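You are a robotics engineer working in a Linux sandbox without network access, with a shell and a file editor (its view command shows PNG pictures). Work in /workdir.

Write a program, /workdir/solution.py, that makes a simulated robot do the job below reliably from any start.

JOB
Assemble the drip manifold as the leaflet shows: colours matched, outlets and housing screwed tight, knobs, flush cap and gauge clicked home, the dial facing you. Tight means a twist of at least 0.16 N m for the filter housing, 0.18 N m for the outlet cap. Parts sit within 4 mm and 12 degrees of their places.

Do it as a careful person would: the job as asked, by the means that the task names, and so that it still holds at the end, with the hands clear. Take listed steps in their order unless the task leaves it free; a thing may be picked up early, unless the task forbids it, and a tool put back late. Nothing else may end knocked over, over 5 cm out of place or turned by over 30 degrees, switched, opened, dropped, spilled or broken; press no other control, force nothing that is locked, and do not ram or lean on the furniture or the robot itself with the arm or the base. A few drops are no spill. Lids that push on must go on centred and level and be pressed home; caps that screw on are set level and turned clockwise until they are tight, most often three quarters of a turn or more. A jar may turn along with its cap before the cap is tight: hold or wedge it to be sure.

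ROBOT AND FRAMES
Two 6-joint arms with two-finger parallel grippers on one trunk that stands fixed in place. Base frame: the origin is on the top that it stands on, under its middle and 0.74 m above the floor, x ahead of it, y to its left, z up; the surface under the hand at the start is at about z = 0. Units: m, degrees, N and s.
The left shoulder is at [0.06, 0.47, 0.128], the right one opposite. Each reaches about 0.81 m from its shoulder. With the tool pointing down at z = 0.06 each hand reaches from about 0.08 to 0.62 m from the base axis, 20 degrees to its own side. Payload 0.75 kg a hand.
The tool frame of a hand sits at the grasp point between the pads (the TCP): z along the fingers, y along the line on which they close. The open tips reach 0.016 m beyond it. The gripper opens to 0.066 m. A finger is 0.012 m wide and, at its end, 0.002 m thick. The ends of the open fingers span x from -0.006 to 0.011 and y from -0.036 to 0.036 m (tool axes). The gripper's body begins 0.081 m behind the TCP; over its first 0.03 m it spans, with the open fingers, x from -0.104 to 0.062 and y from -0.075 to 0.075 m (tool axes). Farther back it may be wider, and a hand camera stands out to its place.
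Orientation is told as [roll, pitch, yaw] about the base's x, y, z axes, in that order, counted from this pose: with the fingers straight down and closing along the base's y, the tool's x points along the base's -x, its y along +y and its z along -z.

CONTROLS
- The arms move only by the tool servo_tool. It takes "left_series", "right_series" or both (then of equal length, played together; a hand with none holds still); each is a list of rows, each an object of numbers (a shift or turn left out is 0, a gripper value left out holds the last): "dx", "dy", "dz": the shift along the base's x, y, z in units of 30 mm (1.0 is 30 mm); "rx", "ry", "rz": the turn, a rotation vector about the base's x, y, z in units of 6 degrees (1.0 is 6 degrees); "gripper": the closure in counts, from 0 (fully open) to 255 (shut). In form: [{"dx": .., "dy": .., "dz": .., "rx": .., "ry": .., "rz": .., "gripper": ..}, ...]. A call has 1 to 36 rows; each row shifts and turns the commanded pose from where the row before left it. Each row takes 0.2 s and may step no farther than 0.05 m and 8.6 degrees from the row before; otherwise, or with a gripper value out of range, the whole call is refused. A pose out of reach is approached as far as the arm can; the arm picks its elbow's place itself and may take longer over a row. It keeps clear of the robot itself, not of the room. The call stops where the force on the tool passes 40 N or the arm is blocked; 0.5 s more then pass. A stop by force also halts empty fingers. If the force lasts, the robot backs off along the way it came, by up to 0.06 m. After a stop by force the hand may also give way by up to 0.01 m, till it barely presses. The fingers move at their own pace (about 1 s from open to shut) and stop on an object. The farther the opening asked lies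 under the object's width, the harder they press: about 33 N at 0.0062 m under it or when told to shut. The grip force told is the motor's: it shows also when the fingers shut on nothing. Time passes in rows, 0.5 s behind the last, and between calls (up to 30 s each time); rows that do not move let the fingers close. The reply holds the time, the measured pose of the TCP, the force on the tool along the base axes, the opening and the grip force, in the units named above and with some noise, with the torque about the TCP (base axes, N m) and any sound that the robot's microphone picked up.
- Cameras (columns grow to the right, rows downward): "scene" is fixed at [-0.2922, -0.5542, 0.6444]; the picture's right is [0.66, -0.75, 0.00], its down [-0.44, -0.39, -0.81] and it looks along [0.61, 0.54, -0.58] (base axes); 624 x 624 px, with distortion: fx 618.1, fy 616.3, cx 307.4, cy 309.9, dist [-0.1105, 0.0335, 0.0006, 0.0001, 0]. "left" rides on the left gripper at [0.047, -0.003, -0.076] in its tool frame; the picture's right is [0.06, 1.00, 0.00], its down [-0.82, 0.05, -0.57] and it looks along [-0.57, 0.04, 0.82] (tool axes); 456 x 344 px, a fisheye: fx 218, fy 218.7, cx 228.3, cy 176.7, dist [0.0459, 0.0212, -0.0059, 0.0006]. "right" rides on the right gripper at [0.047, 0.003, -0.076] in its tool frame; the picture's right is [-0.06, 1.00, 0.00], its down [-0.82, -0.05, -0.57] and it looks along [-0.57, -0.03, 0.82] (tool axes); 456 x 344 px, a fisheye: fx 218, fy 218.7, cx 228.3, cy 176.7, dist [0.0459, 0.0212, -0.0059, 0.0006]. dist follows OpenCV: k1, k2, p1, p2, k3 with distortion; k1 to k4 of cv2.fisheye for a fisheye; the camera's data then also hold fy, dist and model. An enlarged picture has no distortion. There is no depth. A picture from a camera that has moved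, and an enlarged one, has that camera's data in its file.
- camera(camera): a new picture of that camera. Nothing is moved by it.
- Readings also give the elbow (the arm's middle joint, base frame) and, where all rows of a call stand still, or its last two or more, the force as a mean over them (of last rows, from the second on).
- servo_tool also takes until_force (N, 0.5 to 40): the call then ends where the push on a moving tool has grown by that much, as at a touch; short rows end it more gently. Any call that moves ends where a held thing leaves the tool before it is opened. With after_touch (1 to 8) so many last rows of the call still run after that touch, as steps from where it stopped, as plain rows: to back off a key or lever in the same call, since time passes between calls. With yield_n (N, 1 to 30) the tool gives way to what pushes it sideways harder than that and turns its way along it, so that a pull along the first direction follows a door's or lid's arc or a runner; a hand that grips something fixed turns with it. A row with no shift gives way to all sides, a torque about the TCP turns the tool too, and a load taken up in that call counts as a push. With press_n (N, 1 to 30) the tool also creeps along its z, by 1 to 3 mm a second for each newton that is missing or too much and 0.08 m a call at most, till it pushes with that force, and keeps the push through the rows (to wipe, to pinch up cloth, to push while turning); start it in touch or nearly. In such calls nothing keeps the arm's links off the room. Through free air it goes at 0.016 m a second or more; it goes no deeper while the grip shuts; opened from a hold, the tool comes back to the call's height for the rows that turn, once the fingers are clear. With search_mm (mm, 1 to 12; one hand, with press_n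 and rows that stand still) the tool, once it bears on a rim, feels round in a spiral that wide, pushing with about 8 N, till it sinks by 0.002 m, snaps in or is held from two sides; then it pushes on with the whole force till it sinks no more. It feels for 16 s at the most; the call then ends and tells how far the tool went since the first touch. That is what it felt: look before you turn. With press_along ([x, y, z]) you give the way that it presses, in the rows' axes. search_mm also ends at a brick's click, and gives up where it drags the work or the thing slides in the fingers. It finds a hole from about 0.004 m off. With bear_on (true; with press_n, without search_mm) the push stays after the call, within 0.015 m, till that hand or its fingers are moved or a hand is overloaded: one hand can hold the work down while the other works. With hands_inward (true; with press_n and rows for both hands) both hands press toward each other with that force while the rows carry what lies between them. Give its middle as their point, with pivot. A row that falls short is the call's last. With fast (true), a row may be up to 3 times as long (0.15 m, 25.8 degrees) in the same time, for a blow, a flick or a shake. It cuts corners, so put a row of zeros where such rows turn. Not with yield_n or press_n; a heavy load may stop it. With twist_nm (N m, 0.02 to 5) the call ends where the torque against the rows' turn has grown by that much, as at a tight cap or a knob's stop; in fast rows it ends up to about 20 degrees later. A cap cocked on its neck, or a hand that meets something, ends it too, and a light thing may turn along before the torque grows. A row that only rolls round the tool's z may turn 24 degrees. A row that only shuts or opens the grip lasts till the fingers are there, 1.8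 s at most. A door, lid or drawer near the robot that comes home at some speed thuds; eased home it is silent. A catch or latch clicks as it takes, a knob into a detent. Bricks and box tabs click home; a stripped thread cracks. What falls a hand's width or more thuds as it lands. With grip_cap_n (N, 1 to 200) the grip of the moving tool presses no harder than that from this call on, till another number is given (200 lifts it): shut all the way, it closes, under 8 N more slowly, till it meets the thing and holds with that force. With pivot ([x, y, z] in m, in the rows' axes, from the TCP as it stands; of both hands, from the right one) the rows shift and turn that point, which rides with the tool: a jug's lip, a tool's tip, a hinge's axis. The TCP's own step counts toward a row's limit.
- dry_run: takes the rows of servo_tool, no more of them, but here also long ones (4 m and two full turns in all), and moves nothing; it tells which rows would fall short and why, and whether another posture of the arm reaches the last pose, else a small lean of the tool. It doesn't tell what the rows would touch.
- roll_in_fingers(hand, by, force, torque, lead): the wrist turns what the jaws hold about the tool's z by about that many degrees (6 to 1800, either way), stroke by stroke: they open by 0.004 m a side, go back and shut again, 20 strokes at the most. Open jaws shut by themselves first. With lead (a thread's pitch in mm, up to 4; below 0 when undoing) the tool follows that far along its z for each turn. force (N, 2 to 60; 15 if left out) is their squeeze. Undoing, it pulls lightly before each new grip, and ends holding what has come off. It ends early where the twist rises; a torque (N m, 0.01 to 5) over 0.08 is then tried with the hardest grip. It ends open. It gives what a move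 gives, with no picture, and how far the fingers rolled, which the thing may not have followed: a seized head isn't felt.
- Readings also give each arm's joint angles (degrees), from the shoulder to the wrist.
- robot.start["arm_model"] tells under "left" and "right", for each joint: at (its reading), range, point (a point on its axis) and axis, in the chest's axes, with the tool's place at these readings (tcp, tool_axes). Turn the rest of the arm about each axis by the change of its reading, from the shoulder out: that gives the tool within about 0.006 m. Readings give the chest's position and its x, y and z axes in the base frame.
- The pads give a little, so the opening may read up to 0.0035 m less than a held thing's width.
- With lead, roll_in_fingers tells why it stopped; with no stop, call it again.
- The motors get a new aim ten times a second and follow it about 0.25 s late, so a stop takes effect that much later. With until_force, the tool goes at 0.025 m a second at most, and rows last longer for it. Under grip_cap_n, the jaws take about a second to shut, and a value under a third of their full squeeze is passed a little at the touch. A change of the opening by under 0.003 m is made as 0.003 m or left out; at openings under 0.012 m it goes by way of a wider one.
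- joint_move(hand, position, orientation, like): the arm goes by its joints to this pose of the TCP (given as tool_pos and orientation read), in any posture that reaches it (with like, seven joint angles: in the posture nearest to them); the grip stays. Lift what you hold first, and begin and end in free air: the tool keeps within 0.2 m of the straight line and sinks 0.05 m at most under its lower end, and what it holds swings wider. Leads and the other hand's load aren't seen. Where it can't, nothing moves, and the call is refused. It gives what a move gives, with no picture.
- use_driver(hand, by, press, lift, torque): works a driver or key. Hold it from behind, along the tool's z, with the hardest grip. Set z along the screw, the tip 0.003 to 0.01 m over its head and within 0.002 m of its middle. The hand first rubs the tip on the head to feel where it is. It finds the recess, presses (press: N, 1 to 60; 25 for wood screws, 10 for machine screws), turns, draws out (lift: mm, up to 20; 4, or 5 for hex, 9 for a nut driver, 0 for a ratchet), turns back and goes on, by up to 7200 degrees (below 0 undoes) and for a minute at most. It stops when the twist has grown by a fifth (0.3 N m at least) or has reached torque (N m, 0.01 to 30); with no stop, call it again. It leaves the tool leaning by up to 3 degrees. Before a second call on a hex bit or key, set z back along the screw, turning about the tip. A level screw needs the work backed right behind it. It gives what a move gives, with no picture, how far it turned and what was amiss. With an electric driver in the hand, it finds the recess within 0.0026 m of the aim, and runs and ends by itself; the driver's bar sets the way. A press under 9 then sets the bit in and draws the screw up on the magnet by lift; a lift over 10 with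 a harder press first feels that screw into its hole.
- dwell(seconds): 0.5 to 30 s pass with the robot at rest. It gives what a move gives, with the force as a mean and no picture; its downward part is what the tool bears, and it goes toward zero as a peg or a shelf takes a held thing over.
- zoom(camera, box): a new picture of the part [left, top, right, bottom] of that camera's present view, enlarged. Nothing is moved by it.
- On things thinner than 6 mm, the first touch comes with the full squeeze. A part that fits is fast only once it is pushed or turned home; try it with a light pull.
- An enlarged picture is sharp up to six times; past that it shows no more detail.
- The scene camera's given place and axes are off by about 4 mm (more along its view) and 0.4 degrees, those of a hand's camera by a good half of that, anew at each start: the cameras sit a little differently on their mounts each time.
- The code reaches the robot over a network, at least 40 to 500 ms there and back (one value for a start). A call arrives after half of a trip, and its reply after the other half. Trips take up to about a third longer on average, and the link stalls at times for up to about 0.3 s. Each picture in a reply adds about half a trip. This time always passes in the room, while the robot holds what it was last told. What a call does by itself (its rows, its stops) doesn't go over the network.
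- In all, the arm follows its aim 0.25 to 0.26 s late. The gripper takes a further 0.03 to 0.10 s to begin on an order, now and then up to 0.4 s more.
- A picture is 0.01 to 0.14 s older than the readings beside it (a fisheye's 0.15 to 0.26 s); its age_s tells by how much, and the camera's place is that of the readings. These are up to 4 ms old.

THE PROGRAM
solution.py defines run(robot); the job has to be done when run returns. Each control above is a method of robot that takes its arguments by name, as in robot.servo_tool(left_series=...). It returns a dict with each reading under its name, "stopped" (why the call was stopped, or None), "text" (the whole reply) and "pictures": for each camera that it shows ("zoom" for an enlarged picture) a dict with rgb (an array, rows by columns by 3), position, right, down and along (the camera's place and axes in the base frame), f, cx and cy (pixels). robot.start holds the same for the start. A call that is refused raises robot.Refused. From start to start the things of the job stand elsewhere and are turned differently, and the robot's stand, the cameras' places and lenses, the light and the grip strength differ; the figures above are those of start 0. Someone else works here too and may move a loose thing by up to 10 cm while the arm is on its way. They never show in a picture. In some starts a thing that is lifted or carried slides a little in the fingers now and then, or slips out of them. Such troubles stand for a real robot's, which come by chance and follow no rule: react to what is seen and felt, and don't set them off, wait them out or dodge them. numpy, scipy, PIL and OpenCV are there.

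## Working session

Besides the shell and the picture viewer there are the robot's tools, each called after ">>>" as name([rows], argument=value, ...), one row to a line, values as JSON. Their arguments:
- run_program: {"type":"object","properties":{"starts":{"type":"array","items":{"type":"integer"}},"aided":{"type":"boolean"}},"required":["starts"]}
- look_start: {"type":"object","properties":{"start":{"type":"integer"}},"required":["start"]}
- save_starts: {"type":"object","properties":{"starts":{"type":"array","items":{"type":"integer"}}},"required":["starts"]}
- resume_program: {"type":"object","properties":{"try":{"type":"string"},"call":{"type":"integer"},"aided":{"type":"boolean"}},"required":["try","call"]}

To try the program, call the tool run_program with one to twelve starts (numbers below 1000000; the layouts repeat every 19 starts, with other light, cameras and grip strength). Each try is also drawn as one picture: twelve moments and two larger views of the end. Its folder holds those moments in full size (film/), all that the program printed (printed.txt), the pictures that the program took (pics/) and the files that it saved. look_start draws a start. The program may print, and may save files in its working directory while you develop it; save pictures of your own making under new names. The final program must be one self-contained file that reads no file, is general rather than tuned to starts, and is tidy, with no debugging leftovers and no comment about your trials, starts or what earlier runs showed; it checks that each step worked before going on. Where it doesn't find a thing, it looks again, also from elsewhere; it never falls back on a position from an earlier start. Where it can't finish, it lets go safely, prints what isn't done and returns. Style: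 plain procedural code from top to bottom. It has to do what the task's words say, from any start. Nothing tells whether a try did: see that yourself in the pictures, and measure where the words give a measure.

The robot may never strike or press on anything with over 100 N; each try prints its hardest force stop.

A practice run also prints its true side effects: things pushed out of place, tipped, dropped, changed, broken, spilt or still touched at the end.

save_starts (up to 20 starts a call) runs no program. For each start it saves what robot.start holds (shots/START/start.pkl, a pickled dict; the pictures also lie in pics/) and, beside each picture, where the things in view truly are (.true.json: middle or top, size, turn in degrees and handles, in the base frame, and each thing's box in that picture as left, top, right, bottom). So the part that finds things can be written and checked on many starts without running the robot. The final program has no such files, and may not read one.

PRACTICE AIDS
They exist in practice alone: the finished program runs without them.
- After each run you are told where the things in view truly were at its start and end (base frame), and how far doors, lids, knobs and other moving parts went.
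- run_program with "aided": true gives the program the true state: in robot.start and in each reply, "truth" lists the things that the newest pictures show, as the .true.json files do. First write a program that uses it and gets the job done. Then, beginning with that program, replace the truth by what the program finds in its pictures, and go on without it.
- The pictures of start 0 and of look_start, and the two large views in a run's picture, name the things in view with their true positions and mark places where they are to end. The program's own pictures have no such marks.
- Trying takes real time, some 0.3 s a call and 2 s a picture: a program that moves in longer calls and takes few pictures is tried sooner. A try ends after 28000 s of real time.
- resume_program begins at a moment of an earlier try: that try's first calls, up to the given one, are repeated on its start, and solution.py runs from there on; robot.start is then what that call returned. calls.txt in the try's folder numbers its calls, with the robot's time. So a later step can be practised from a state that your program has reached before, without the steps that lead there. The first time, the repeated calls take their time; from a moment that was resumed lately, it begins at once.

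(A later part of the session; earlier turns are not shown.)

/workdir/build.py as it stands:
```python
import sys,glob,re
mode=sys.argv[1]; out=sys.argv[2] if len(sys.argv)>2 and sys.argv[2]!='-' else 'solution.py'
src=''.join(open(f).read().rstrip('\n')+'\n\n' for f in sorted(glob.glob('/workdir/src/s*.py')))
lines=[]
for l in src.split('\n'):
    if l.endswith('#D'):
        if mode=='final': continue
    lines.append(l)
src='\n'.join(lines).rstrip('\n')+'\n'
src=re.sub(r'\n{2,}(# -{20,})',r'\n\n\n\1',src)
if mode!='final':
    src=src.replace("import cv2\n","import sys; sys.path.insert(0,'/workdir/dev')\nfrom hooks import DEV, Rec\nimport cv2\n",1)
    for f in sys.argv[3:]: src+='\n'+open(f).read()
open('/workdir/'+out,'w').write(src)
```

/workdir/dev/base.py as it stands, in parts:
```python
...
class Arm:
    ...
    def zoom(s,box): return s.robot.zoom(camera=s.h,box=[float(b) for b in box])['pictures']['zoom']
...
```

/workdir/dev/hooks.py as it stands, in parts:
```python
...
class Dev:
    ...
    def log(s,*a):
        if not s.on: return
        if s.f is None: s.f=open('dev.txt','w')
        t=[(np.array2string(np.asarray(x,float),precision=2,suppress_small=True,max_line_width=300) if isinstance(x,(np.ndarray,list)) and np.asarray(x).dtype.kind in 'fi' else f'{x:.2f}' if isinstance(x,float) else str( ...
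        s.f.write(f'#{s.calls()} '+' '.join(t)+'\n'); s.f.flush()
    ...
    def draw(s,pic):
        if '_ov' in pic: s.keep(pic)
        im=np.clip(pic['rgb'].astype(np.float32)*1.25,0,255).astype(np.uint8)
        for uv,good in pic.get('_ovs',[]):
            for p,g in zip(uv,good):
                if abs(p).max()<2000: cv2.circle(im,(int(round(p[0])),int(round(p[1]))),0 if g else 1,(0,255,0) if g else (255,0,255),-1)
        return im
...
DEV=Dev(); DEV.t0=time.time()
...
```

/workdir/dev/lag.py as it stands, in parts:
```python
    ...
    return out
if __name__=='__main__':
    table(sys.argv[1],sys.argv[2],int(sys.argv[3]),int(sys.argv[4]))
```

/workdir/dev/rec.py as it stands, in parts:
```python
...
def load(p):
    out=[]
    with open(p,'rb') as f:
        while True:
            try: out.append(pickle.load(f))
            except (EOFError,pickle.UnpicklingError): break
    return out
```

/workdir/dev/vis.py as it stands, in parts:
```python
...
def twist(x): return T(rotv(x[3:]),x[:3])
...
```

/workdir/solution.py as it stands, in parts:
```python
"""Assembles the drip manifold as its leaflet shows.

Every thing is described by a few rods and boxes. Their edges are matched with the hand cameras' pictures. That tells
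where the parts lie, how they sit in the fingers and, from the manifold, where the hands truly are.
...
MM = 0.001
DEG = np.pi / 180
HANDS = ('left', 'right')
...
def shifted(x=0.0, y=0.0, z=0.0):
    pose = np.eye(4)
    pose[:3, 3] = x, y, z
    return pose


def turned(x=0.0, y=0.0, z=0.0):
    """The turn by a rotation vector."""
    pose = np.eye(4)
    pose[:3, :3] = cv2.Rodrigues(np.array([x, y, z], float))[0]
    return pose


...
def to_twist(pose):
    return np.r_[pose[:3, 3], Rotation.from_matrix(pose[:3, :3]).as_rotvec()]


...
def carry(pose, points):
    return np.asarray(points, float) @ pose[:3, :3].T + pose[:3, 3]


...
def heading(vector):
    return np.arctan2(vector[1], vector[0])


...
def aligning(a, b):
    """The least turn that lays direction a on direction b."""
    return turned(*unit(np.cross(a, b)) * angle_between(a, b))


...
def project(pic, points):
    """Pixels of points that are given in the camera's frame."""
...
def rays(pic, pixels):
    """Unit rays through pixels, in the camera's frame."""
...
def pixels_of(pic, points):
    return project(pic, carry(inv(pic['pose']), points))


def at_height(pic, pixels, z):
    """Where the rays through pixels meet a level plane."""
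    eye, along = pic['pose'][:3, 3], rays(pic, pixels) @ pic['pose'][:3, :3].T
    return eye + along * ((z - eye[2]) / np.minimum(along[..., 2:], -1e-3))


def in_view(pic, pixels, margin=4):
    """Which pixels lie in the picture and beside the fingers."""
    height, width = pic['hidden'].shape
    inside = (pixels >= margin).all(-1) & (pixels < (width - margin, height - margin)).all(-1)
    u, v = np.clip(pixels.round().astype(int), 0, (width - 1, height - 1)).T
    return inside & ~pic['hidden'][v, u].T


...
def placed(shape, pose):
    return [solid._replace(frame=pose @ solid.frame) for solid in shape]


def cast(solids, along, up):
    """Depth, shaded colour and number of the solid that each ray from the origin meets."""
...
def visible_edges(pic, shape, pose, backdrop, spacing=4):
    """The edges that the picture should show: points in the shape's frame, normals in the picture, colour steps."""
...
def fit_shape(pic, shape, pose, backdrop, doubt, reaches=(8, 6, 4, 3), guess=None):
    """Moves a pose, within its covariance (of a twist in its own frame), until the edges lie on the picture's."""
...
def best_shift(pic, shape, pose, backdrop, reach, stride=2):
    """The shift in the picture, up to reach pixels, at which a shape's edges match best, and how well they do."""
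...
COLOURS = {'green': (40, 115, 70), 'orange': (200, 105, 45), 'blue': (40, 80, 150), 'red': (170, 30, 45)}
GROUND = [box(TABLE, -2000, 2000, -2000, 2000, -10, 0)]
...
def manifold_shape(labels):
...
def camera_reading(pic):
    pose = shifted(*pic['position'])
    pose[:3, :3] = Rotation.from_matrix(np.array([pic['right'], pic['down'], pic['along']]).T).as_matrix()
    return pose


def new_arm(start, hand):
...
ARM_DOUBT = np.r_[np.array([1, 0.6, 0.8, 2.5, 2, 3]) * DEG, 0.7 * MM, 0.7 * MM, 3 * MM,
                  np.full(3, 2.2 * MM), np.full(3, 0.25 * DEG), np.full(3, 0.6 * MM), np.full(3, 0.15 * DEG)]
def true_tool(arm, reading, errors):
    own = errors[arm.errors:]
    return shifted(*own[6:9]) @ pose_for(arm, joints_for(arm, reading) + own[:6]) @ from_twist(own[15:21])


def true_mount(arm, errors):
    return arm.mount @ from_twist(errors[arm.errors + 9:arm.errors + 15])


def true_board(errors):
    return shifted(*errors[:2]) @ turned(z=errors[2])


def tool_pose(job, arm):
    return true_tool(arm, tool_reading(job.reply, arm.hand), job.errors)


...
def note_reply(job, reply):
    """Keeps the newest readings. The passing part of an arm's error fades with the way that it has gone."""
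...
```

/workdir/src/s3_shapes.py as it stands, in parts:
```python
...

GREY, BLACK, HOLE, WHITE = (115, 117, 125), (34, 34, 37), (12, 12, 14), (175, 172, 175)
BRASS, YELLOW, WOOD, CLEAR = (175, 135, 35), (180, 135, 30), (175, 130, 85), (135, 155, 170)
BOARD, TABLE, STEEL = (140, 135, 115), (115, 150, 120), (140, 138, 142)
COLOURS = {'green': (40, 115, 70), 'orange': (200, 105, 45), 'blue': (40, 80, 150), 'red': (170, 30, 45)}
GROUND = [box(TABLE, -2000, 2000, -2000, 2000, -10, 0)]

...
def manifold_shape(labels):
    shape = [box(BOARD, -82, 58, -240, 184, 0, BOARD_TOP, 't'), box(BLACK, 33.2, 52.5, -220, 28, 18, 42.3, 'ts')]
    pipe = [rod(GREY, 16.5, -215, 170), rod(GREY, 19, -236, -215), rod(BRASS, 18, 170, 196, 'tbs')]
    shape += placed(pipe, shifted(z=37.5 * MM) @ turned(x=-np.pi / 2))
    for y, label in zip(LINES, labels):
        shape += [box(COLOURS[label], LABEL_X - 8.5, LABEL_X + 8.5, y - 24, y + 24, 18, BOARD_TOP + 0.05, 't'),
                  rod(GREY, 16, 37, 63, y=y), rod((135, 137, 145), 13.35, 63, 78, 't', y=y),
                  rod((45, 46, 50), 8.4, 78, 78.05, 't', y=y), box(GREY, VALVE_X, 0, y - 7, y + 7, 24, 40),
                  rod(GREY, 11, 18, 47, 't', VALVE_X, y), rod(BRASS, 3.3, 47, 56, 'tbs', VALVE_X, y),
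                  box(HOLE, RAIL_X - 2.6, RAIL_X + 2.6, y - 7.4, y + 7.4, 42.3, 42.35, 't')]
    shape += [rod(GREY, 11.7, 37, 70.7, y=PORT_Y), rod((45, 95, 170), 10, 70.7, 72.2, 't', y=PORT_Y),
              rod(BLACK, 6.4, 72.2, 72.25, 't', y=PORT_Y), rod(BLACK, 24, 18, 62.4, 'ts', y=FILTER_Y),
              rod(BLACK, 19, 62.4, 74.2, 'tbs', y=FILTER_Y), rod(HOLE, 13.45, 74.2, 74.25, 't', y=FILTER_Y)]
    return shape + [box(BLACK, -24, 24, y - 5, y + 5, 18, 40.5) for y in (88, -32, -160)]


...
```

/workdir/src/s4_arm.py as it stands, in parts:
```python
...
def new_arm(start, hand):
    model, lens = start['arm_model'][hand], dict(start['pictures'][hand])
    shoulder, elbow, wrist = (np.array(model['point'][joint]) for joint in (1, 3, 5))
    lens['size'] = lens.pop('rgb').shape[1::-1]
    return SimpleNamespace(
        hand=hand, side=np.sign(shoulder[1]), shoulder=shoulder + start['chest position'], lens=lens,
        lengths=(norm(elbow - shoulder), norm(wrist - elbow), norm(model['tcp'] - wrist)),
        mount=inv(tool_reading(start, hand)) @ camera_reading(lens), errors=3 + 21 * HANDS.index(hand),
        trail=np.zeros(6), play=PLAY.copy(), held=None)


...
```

View /workdir/tmp/a.png

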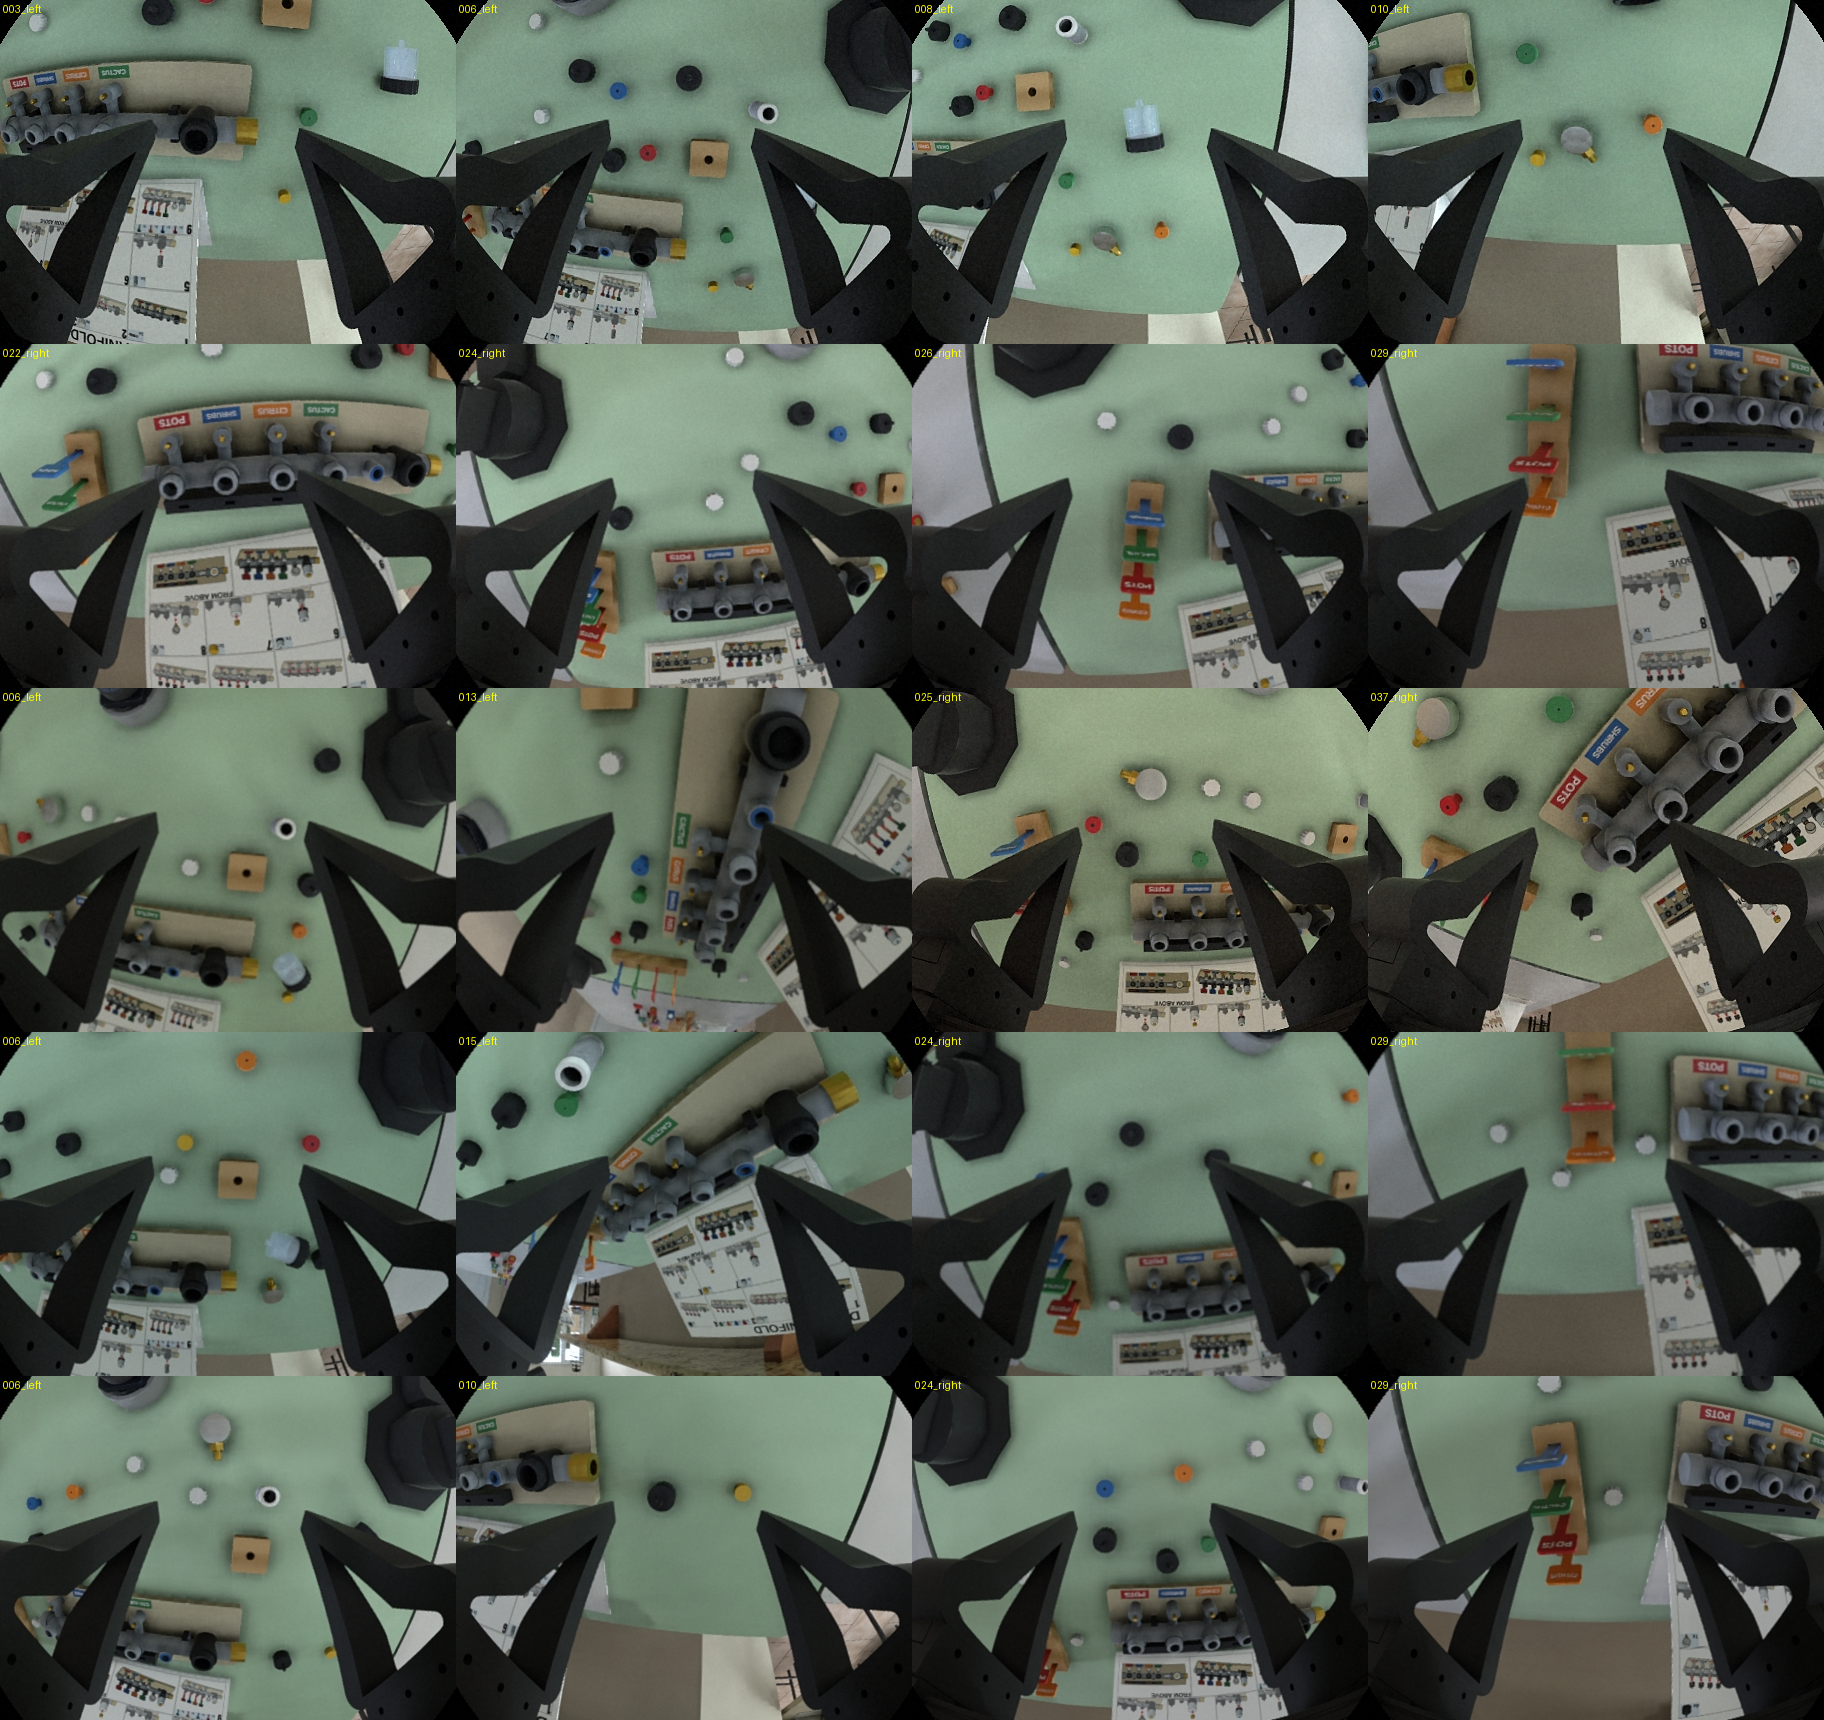

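```bash
cd /workdir; cat > src/s5_sight.py <<'E'

# ---------------------------------------------------------------- looking

# A finger as the hulls of its blade and its knuckle: z, half its width, and its inner and outer face (mm).
FINGER = [[(17, 6.8, -0.7, 3.5), (-40, 17.5, 1, 24), (-62, 17.5, 3, 24)],
          [(-34, 15, 4, 33), (-40, 21, 4, 35), (-52, 22, 4, 35), (-90, 16, 4, 38)]]


def finger_hulls(opening):
    return [np.array([(x * width, side * (opening / 2 / MM + face), z) for z, width, *faces in hull
                      for face in faces for x in (-1, 1)]) * MM for hull in FINGER for side in (-1, 1)]


def place_picture(job, arm, pic):
    """Gives a picture its camera's best known pose and marks what the fingers hide."""
    mount = true_mount(arm, job.errors)
    pic['tool'] = true_tool(arm, pic['reading'], job.errors)
    pic['pose'] = pic['tool'] @ mount
    hidden = np.zeros(pic['rgb'].shape[:2], np.uint8)
    for hull in finger_hulls(pic['opening']):
        points = carry(inv(mount), np.vstack([(hull[:, None] * share + hull * (1 - share)).reshape(-1, 3)
                                              for share in (0.25, 0.5)]))
        corners = np.clip(project(pic, points[points[:, 2] > 0.004]), -3000, 3000).astype(np.int32)
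        cv2.fillConvexPoly(hidden, cv2.convexHull(corners), 1)
    if pic.get('model') == 'fisheye':
        rows, columns = np.indices(hidden.shape)
        hidden[np.hypot(columns - pic['cx'], rows - pic['cy']) > 0.545 * hidden.shape[1]] = 1
    pic['hidden'] = cv2.dilate(hidden, np.ones((5, 5), np.uint8)) > 0


def take_picture(job, arm, middle=None, radius=None):
    """The hand camera's whole view, or an enlarged part that holds a ball."""
    if middle is None:
        pic = dict(job.robot.camera(camera=arm.hand)['pictures'][arm.hand])
    else:
        seen = carry(inv(tool_pose(job, arm) @ true_mount(arm, job.errors)), middle)
        half = np.clip(arm.lens['f'] * np.arctan(radius / norm(seen)), 38, 170)
        centre = np.clip(project(arm.lens, seen), half, np.array(arm.lens['size']) - half)
        pic = dict(job.robot.zoom(camera=arm.hand, box=np.r_[centre - half, centre + half].tolist())['pictures']['zoom'])
        pic.update(cx=pic['cx'] - 0.5, cy=pic['cy'] - 0.5)
    pic.update(reading=camera_reading(pic) @ inv(arm.mount), opening=job.reply[arm.hand + '_opening'], slopes={},
               soft=cv2.GaussianBlur(pic['rgb'].astype(np.float32), (0, 0), 0.8))
    place_picture(job, arm, pic)
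    return pic


def surroundings(job, but=None):
    """The solids of everything known, except the manifold and one thing."""
    solids = list(GROUND)
    for thing in job.things:
        if thing is not but:
            solids += placed(thing.shape, pose_of(job, thing))
    return solids


def pose_of(job, thing):
    """Things that are held, or mounted, ride with what carries them."""
    if thing.arm:
        return tool_pose(job, thing.arm) @ thing.pose
    return true_board(job.errors) @ thing.pose if thing.mounted else thing.pose


def swung(pic, pose, points, shift):
    """The pose, turned about the camera so that its points move in the picture by a shift."""
    pixel = pixels_of(pic, carry(pose, points)).mean(0)
    return pic['pose'] @ aligning(rays(pic, pixel), rays(pic, pixel + shift)) @ inv(pic['pose']) @ pose


def sight_board(job, arm, pic):
    """Corrects the filter by the manifold's edges in a picture. Tells whether they were found."""
    def seen(errors):
        return inv(true_tool(arm, pic['reading'], errors) @ true_mount(arm, errors)) @ true_board(errors)

    board, backdrop = true_board(job.errors), surroundings(job)
    points = visible_edges(pic, job.manifold, board, backdrop).points
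    if len(points) < 80:
        return False
    back = inv(seen(job.errors))
    slopes = np.array([to_twist(back @ seen(job.errors + step)) for step in np.eye(len(job.errors)) * 1e-6]).T / 1e-6
    doubt = slopes @ job.doubt @ slopes.T
    middle = points.mean(0)
    lever = np.c_[np.eye(3), np.cross(np.eye(3), middle).T]
    blur = np.sqrt(np.trace(lever @ doubt @ lever.T) / 2) * pic['f'] / norm(carry(inv(back), middle))
    guess, reaches = board, (6, 4, 3, 3)
    if blur > 2.5:
        shift, _ = best_shift(pic, job.manifold, board, backdrop, min(4 * blur, 50))
        guess, reaches = swung(pic, board, points, shift), (10, 8, 6, 5, 4, 3)
    fit = fit_shape(pic, job.manifold, board, backdrop, doubt, reaches, guess)
    surprise = np.sqrt(fit.twist @ inv(doubt) @ fit.twist)
    DEV.log('board', arm.hand, 'blur', blur, 'match', fit.match, fit.count, 'surprise', surprise, 'move', (carry(fit.pose, middle) - carry(board, middle)) / MM, fit.twist[3:] / DEG)  #D
    if fit.match < 0.5 or surprise > 9:
        return False
    gain = job.doubt @ slopes.T @ inv(doubt)
    for _ in range(3):
        job.errors = job.errors + gain @ to_twist(inv(pic['pose'] @ seen(job.errors)) @ fit.pose)
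    job.doubt = job.doubt - gain @ (doubt - fit.doubt) @ gain.T
    passing = slice(arm.errors + 15, arm.errors + 21)
    job.doubt[passing, passing] += np.diag(ARM_DOUBT[15:] ** 2) / 10
    place_picture(job, arm, pic)
    return True

E
cat > dev/off.py <<'E'
import sys; sys.path.insert(0,'/workdir'); sys.path.insert(0,'/workdir/dev')
import pickle, json, glob, time, os
from solution import *
np.set_printoptions(precision=2,suppress=True,linewidth=220)
def truth(s):
    T={}
    for f in glob.glob(f'/workdir/shots/{s%19}/pics/*.true.json'):
        for t in json.load(open(f))['things']: T[(t['name'],tuple(t['centre']))]=t
    return list(T.values())
class Fake:
    def camera(s,camera): return {'pictures':{camera:s.pic}}
def newjob(start):
    job=SimpleNamespace(robot=Fake(),reply=start,arms=[new_arm(start,h) for h in HANDS],errors=np.zeros(45),things=[])
    job.doubt=np.diag(np.r_[.02,.02,.05,ARM_DOUBT,ARM_DOUBT]**2); job.manifold=manifold_shape(list(COLOURS)); return job
def trueboard(s):
    m=[t for t in truth(s) if t['name']=='drip manifold'][0]
    return shifted(*m['centre'])@turned(z=(m['yaw']+90)*DEG)@shifted(.012,.022,-.039)
def mont(ims,cols,out):
    h=max(i.shape[0] for i in ims); w=max(i.shape[1] for i in ims); M=np.zeros((h*((len(ims)+cols-1)//cols),w*cols,3),np.uint8)
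    for k,i in enumerate(ims): M[k//cols*h:k//cols*h+i.shape[0],k%cols*w:k%cols*w+i.shape[1]]=i
    cv2.imwrite(out,M[...,::-1])
def edge_of_mask(im,pic):
    e=cv2.morphologyEx(pic['hidden'].astype(np.uint8),cv2.MORPH_GRADIENT,np.ones((2,2),np.uint8))>0; im[e]=(255,255,0); return im
E
cat > dev/t1.py <<'E'
from off import *
DEV.log=lambda *a: print(*[np.round(x,2) if not isinstance(x,str) else x for x in a]) if len(sys.argv)>1 else None
ims=[]; res={}
for s in (1,3,6,9,13):
    start,views=pickle.load(open(f'runs/013_start{s}/views.pkl','rb')); job=newjob(start); B=trueboard(s)
    job.errors[:3]=B[0,3]+.01,B[1,3]-.01,0; t0=time.time(); oks=[]
    for h,r,p in views:
        arm=job.arms[HANDS.index(h)]; note_reply(job,r); job.robot.pic=p; pic=take_picture(job,arm); oks.append(int(sight_board(job,arm,pic)))
        if len(oks) in(1,5,9,13): ims.append(edge_of_mask(DEV.draw(pic),pic))
    print(s,oks,'t',round(time.time()-t0,1),'board err',(job.errors[:2]-B[:2,3])/MM,(job.errors[2]-heading(B[:,0]))/DEG, 'sd',np.sqrt(np.diag(job.doubt))[:2]/MM)
    for a in job.arms:
        e=job.errors[a.errors:]; sd=np.sqrt(np.diag(job.doubt))[a.errors:]; print('   dq',e[:6]/DEG,'base',e[6:9]/MM,'mount',e[9:12]/MM,e[12:15]/DEG,'sd',sd[9:12]/MM)
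    res[s]=job.errors,job.doubt
pickle.dump(res,open('tmp/cal.pkl','wb'))
mont(ims,4,'tmp/a.png')
E
python build.py dev solution.py; cd /workdir; python dev/t1.py
```

```text
1 [1, 1, 0, 1, 1, 1, 1, 1, 1, 1, 1, 1, 1, 1] t 0.9 board err [ 1.96 -6.53] -0.4180147628771046 sd [1.17 1.25]
   dq [-0.95 -0.04 -0.4   0.15 -2.44  1.82] base [-0.08  0.11  0.22] mount [1.88 3.11 2.62] [-0.26 -0.13 -0.11] sd [0.69 1.04 1.13]
   dq [-1.55 -0.09 -0.11  1.39  1.39  4.68] base [ 0.09 -0.12  0.09] mount [ 0.51  1.52 -0.55] [-0.04  0.    0.04] sd [0.62 0.94 1.02]
3 [1, 1, 1, 1, 1, 1, 1, 1, 1, 0, 1, 1, 1, 1] t 0.9 board err [ 0.97 -3.62] -0.06899019686971532 sd [1.16 1.23]
   dq [ 2.41 -0.19 -0.41 -6.38  1.2   0.14] base [0.15 0.39 0.26] mount [-0.96  1.19  5.13] [-0.08 -0.1  -0.05] sd [0.65 0.99 1.05]
   dq [ 1.49  0.05  0.11 -4.13 -0.97  0.34] base [-0.14 -0.39  1.44] mount [-2.48 -1.04 -4.18] [-0.19 -0.01  0.03] sd [0.64 0.96 1.07]
6 [1, 1, 1, 1, 1, 1, 1, 1, 1, 1, 1, 1, 1, 1] t 0.9 board err [ 0.57 -4.9 ] -0.7326862990767077 sd [1.14 1.19]
   dq [-0.48  0.32 -0.37 -0.67 -1.64  0.61] base [-0.02 -0.25  1.03] mount [ 1.99  0.55 -1.83] [0.06 0.09 0.04] sd [0.63 0.95 1.04]
   dq [-0.5   0.32 -0.45 -1.11  2.1   4.45] base [0.03 0.24 0.01] mount [-0.16  1.19  0.15] [-0.28 -0.05  0.01] sd [0.66 0.99 1.05]
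9 [0, 1, 0, 1, 1, 1, 1, 1, 1, 0, 1, 1, 1, 1] t 0.9 board err [-1.11 -0.06] -0.3819384229045836 sd [1.23 1.34]
   dq [-1.72  0.51 -0.15  4.37 -1.31 -0.57] base [-0.06 -0.2  -1.04] mount [1.15 2.1  3.64] [-0.1  -0.08 -0.07] sd [0.71 1.03 1.09]
   dq [-0.61  0.03 -0.32  0.93  1.63  2.59] base [0.07 0.19 0.95] mount [0.46 0.46 0.17] [ 0.01 -0.02  0.  ] sd [0.64 1.   1.08]
13 [1, 1, 0, 1, 1, 1, 1, 1, 1, 0, 1, 1, 1, 1] t 0.9 board err [ 4.09 -2.24] -0.023930862579757965 sd [1.2 1.3]
   dq [ 1.21  0.27 -0.34 -4.01 -1.19  0.94] base [0.06 0.27 0.36] mount [-0.57  1.24  2.21] [-0.07 -0.02 -0.  ] sd [0.67 1.04 1.12]
   dq [ 0.39  0.07 -0.23 -1.65 -0.97 -1.68] base [-0.05 -0.27  1.84] mount [-0.88  0.79 -2.5 ] [-0.06  0.02  0.01] sd [0.64 0.99 1.09]
```

View /workdir/tmp/a.png

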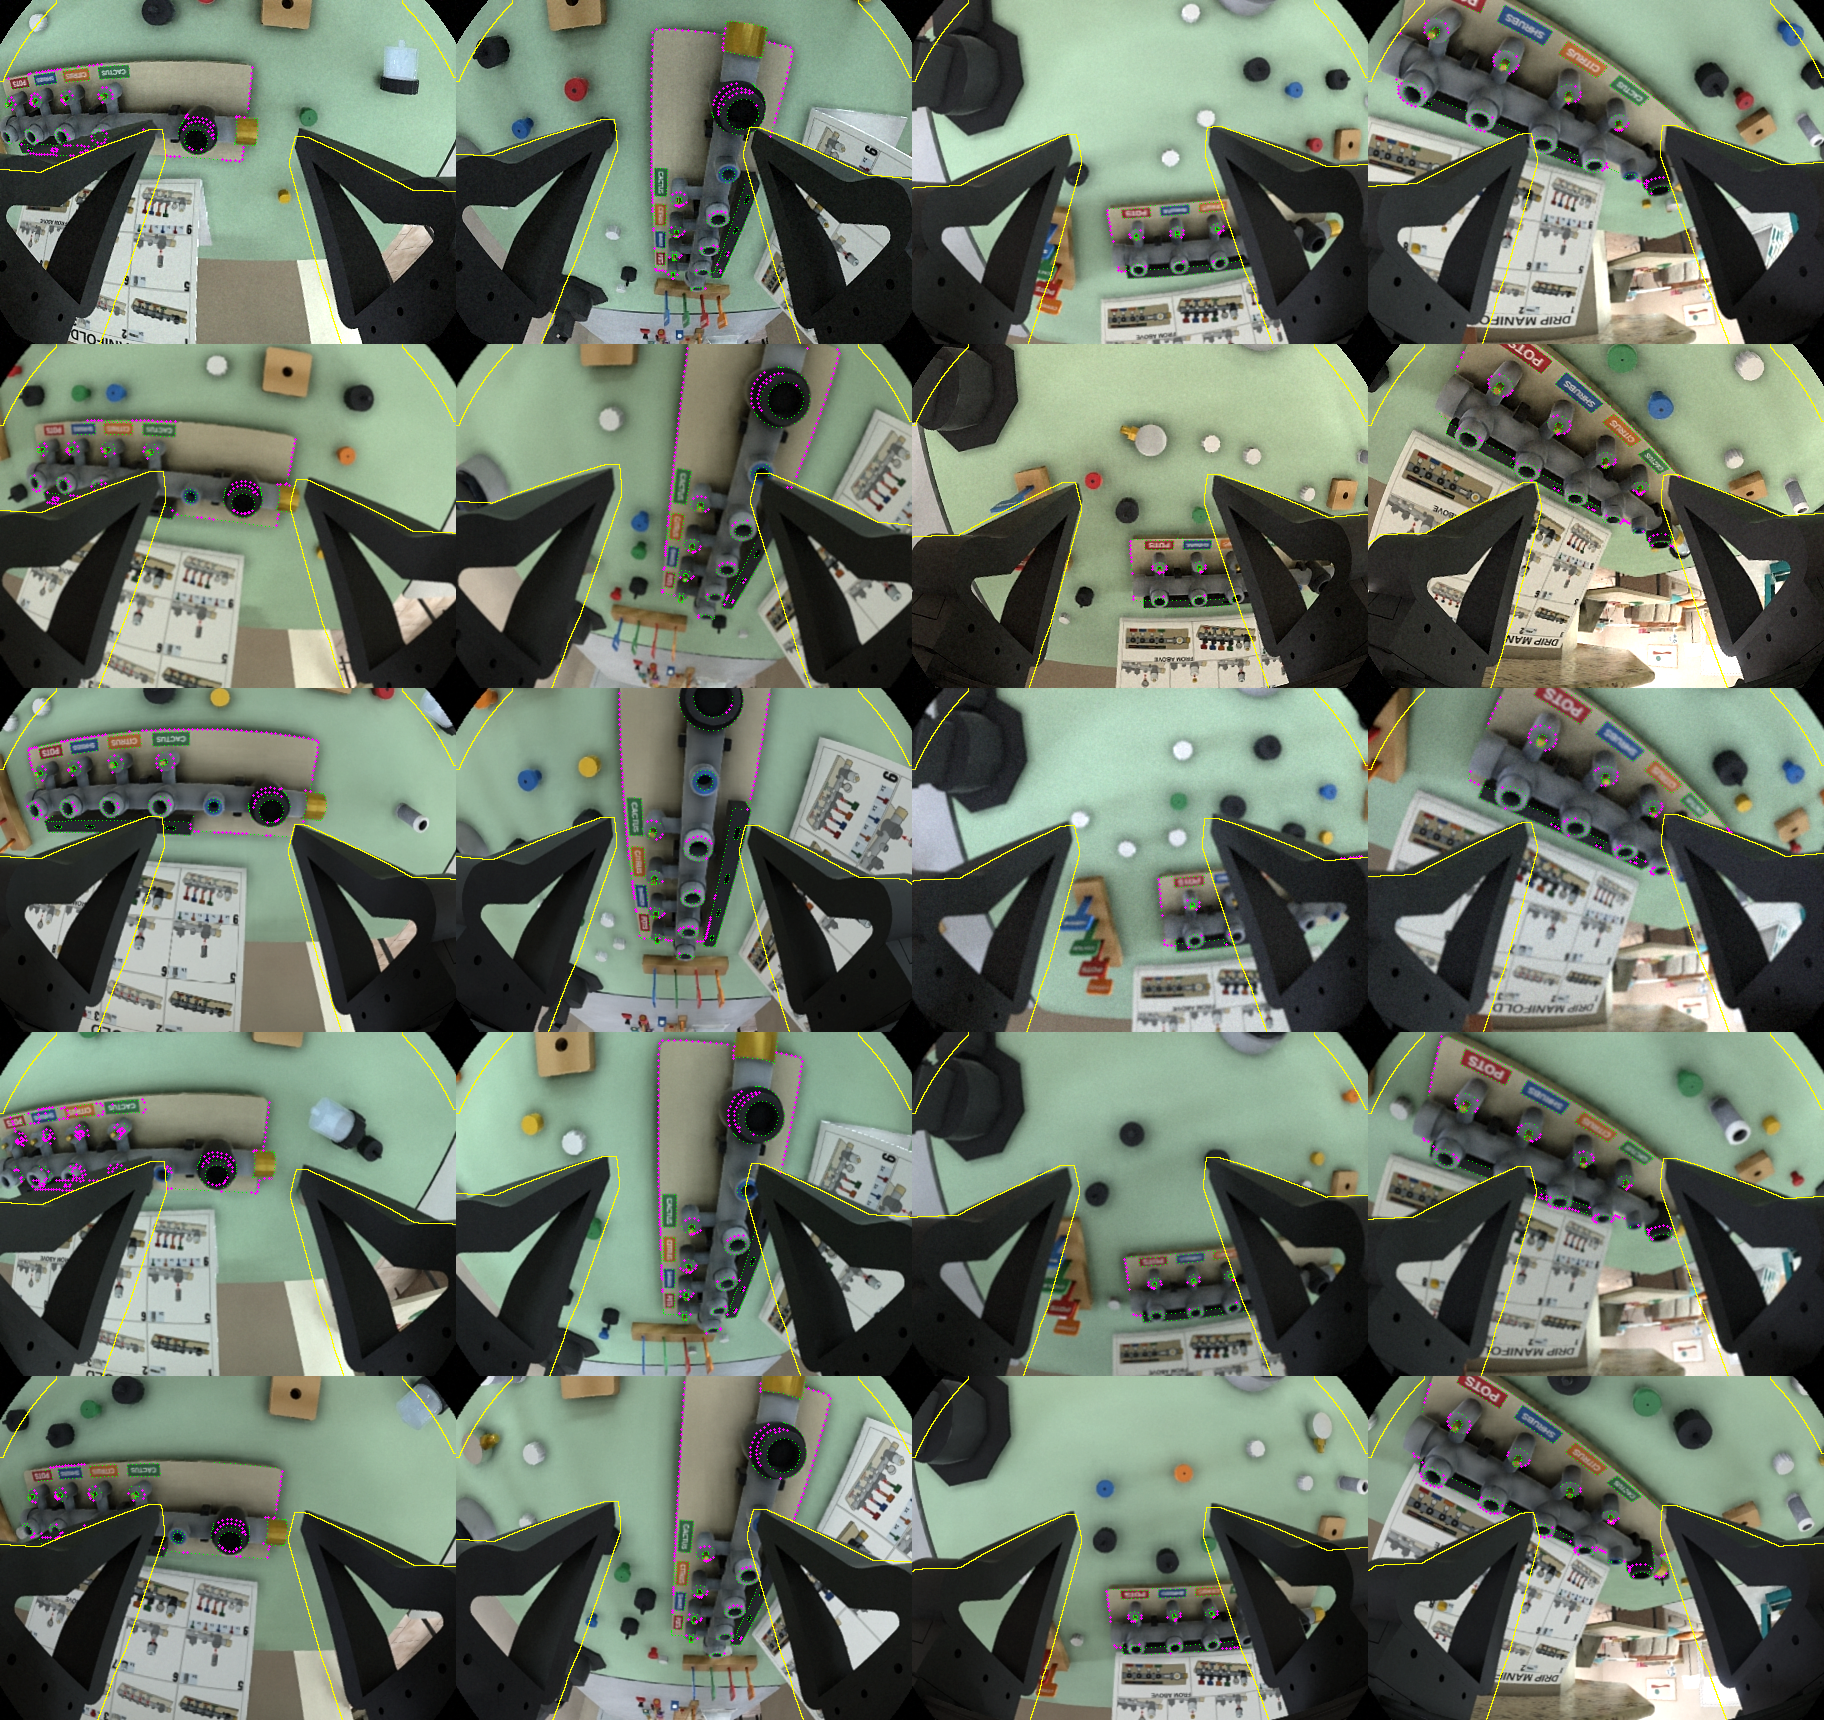

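```bash
cd /workdir; sed -i "s/box(BOARD, -82, 58, -240, 184, 0, BOARD_TOP, 't')/box(BOARD, -82, 58, -240, 184, 0, BOARD_TOP)/; s/rod(BLACK, 19, 62.4, 74.2, 'tbs', y=FILTER_Y)/rod(BLACK, 19, 62.4, 74.2, 'ts', y=FILTER_Y)/" src/s3_shapes.py; python build.py dev solution.py
cat > dev/t2.py <<'E'
from off import *
cal=pickle.load(open('tmp/cal.pkl','rb')); out={}
def pics(s):
    start,views=pickle.load(open(f'runs/013_start{s}/views.pkl','rb')); job=newjob(start); job.errors,job.doubt=cal[s]
    for h,r,p in views:
        arm=job.arms[HANDS.index(h)]; note_reply(job,r); job.robot.pic=p; pic=take_picture(job,arm); sight_board(job,arm,pic); yield job,arm,pic
if __name__=='__main__':
  for s in (1,3,6,9,13):
    tr=truth(s); tabs=[]
    for job,arm,pic in pics(s):
        v,u=np.mgrid[0:344:4,0:456:4]; px=np.c_[u.ravel(),v.ravel()]; P=at_height(pic,px,0); ok=in_view(pic,px)&(abs(P[:,1])<.5)&(P[:,0]>0)&(P[:,0]<.55)
        c=pic['soft'][px[ok,1],px[ok,0]]; ch=np.log(c[:,[0,2]]+8)-np.log(c[:,[1]]+8)
        d=norm(ch[::8,None]-ch[None,::8],axis=2); m=ch[::8][(d<.04).sum(1).argmax()]; tab=np.median(c[norm(ch-m,axis=1)<.05],0); tabs.append(tab)
        off=true_board(job.errors)[:3,3]-trueboard(s)[:3,3]
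        for t in tr:
            if t['name'] in('drip manifold','line marker'): continue
            P=np.array(t['centre'])+off; P[2]=t['foot_top_z'][1]-.003
            q=pixels_of(pic,P[None])
            if in_view(pic,q,12)[0] and norm(P-pic['pose'][:3,3])<.38:
                x,y=q[0].round().astype(int); out.setdefault(t['name'],[]).append(np.median(pic['soft'][y-3:y+4,x-3:x+4].reshape(-1,3),0)/tab*TABLE)
    print(s,np.array(tabs).round()[[0,1,3,7,8,10]].tolist())
  for k,v in out.items():
    v=np.array(v); print(k,len(v),np.percentile(v,[10,50,90],axis=0).round().tolist())
    if k=='flow insert':
        ch=np.log(v/v.mean(1,keepdims=True))
        for n,c in COLOURS.items():
            w=v[norm(ch-np.log(np.array(c)/np.mean(c)),axis=1)<.55]; print('  ',n,len(w),np.percentile(w,[10,50,90],axis=0).round().tolist())
E
python dev/t2.py
```

```text
1 [[118.0, 145.0, 125.0], [120.0, 147.0, 127.0], [125.0, 155.0, 134.0], [127.0, 150.0, 129.0], [139.0, 164.0, 141.0], [105.0, 123.0, 106.0]]
3 [[116.0, 137.0, 112.0], [121.0, 142.0, 118.0], [114.0, 134.0, 109.0], [114.0, 126.0, 100.0], [138.0, 154.0, 124.0], [124.0, 139.0, 111.0]]
6 [[115.0, 139.0, 120.0], [120.0, 144.0, 125.0], [111.0, 134.0, 115.0], [103.0, 123.0, 109.0], [133.0, 160.0, 142.0], [113.0, 134.0, 119.0]]
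9 [[116.0, 145.0, 125.0], [110.0, 137.0, 119.0], [109.0, 137.0, 118.0], [112.0, 136.0, 117.0], [117.0, 141.0, 122.0], [102.0, 123.0, 105.0]]
13 [[105.0, 126.0, 108.0], [124.0, 148.0, 128.0], [116.0, 140.0, 119.0], [115.0, 137.0, 117.0], [123.0, 145.0, 125.0], [99.0, 117.0, 98.0]]
flow insert 65 [[37.0, 39.0, 37.0], [53.0, 95.0, 60.0], [154.0, 108.0, 123.0]]
   green 23 [[43.0, 99.0, 59.0], [50.0, 104.0, 63.0], [55.0, 111.0, 71.0]]
   orange 12 [[145.0, 94.0, 32.0], [156.0, 98.0, 37.0], [161.0, 105.0, 48.0]]
   blue 15 [[36.0, 75.0, 113.0], [37.0, 78.0, 123.0], [48.0, 90.0, 133.0]]
   red 7 [[113.0, 36.0, 37.0], [121.0, 39.0, 39.0], [132.0, 40.0, 40.0]]
filter housing 11 [[118.0, 143.0, 143.0], [125.0, 158.0, 159.0], [144.0, 178.0, 176.0]]
filter screen 13 [[4.0, 6.0, 6.0], [34.0, 38.0, 37.0], [81.0, 91.0, 85.0]]
outlet cap 28 [[24.0, 28.0, 28.0], [28.0, 34.0, 33.0], [48.0, 62.0, 52.0]]
flush cap 14 [[134.0, 124.0, 33.0], [152.0, 138.0, 43.0], [165.0, 151.0, 51.0]]
pressure gauge 12 [[107.0, 117.0, 103.0], [125.0, 138.0, 127.0], [139.0, 155.0, 140.0]]
valve knob 19 [[147.0, 166.0, 154.0], [160.0, 178.0, 166.0], [170.0, 190.0, 178.0]]
```

```bash
cd /workdir; python - <<'E'
s=open('src/s3_shapes.py').read()
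a=s.index('GREY, BLACK'); b=s.index('GROUND =')
s=s[:a]+'''GREY, BLACK, HOLE, WHITE = (100, 103, 108), (30, 32, 34), (11, 11, 13), (163, 166, 166)
BRASS, WOOD, CLEAR, STEEL = (155, 125, 38), (165, 127, 84), (126, 147, 160), (126, 129, 128)
BOARD, TABLE = (138, 134, 112), (116, 140, 119)
COLOURS = {'green': (48, 100, 62), 'orange': (165, 92, 37), 'blue': (37, 73, 128), 'red': (130, 33, 39)}
'''+s[b:]
s=s.replace('YELLOW','BRASS').replace('(135, 137, 145)','(120, 123, 130)')
open('src/s3_shapes.py','w').write(s)
E
cat > src/s6_find.py <<'E'

# ---------------------------------------------------------------- finding things

PALETTE = dict(COLOURS, table=TABLE, board=BOARD, wood=WOOD, brass=BRASS, white=WHITE, clear=CLEAR)
SORTS = list(PALETTE) + ['black', 'unseen']


def chroma(colours):
    logs = np.log(np.asarray(colours, np.float32) + 8)
    return logs[..., ::2] - logs[..., 1:2]


def sorts_of(colours):
    """The number, in SORTS, of each colour."""
    sorts = ((chroma(colours)[..., None, :] - chroma(list(PALETTE.values()))) ** 2).sum(-1).argmin(-1)
    return np.where(np.max(colours, -1) < 58, SORTS.index('black'), sorts)


def over_table(points):
    return (abs(points[..., 1]) < 0.56) & (points[..., 0] > -0.08) & (points[..., 0] < 0.68)


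def sort_pixels(arm, pic):
    """Sorts a picture's pixels by colour. The table's colour makes up for the light and the camera's cast."""
    if 'sorts' not in pic:
        pixels = np.argwhere(~pic['hidden'][::6, ::6])[:, ::-1] * 6
        colours = pic['soft'][pixels[:, 1], pixels[:, 0]][over_table(at_height(pic, pixels, 0))]
        tones = chroma(colours)
        greenish = (norm(tones - chroma(TABLE / arm.gain), axis=1) < 0.15) & (colours[:, 1] > 60)
        if greenish.sum() > 200:
            arm.gain = TABLE / np.median(colours[greenish], axis=0)
        pic['sorts'] = np.where(pic['hidden'], SORTS.index('unseen'), sorts_of(pic['soft'] * arm.gain))
    return pic['sorts']

E
sed -i 's/trail=np.zeros(6), play=PLAY.copy(), held=None)/trail=np.zeros(6), play=PLAY.copy(), held=None, gain=np.ones(3))/' src/s4_arm.py
python build.py dev solution.py; cat > dev/t3.py <<'E'
from t2 import *
ims=[]; pal=np.array([(0,200,0),(255,128,0),(0,0,255),(255,0,0),(70,100,70),(150,140,90),(150,80,20),(255,255,0),(255,255,255),(120,200,255),(0,0,0),(90,0,90)],np.uint8)
for s,ks in((1,(1,10)),(3,(0,8)),(6,(1,9)),(9,(3,10)),(13,(1,8))):
    for k,(job,arm,pic) in enumerate(pics(s)):
        m=sort_pixels(arm,pic)
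        if k in ks: ims+=[pic['rgb'],pal[m]]
mont(ims,4,'tmp/a.png')
E
python dev/t3.py
```

```text
(no output)
```

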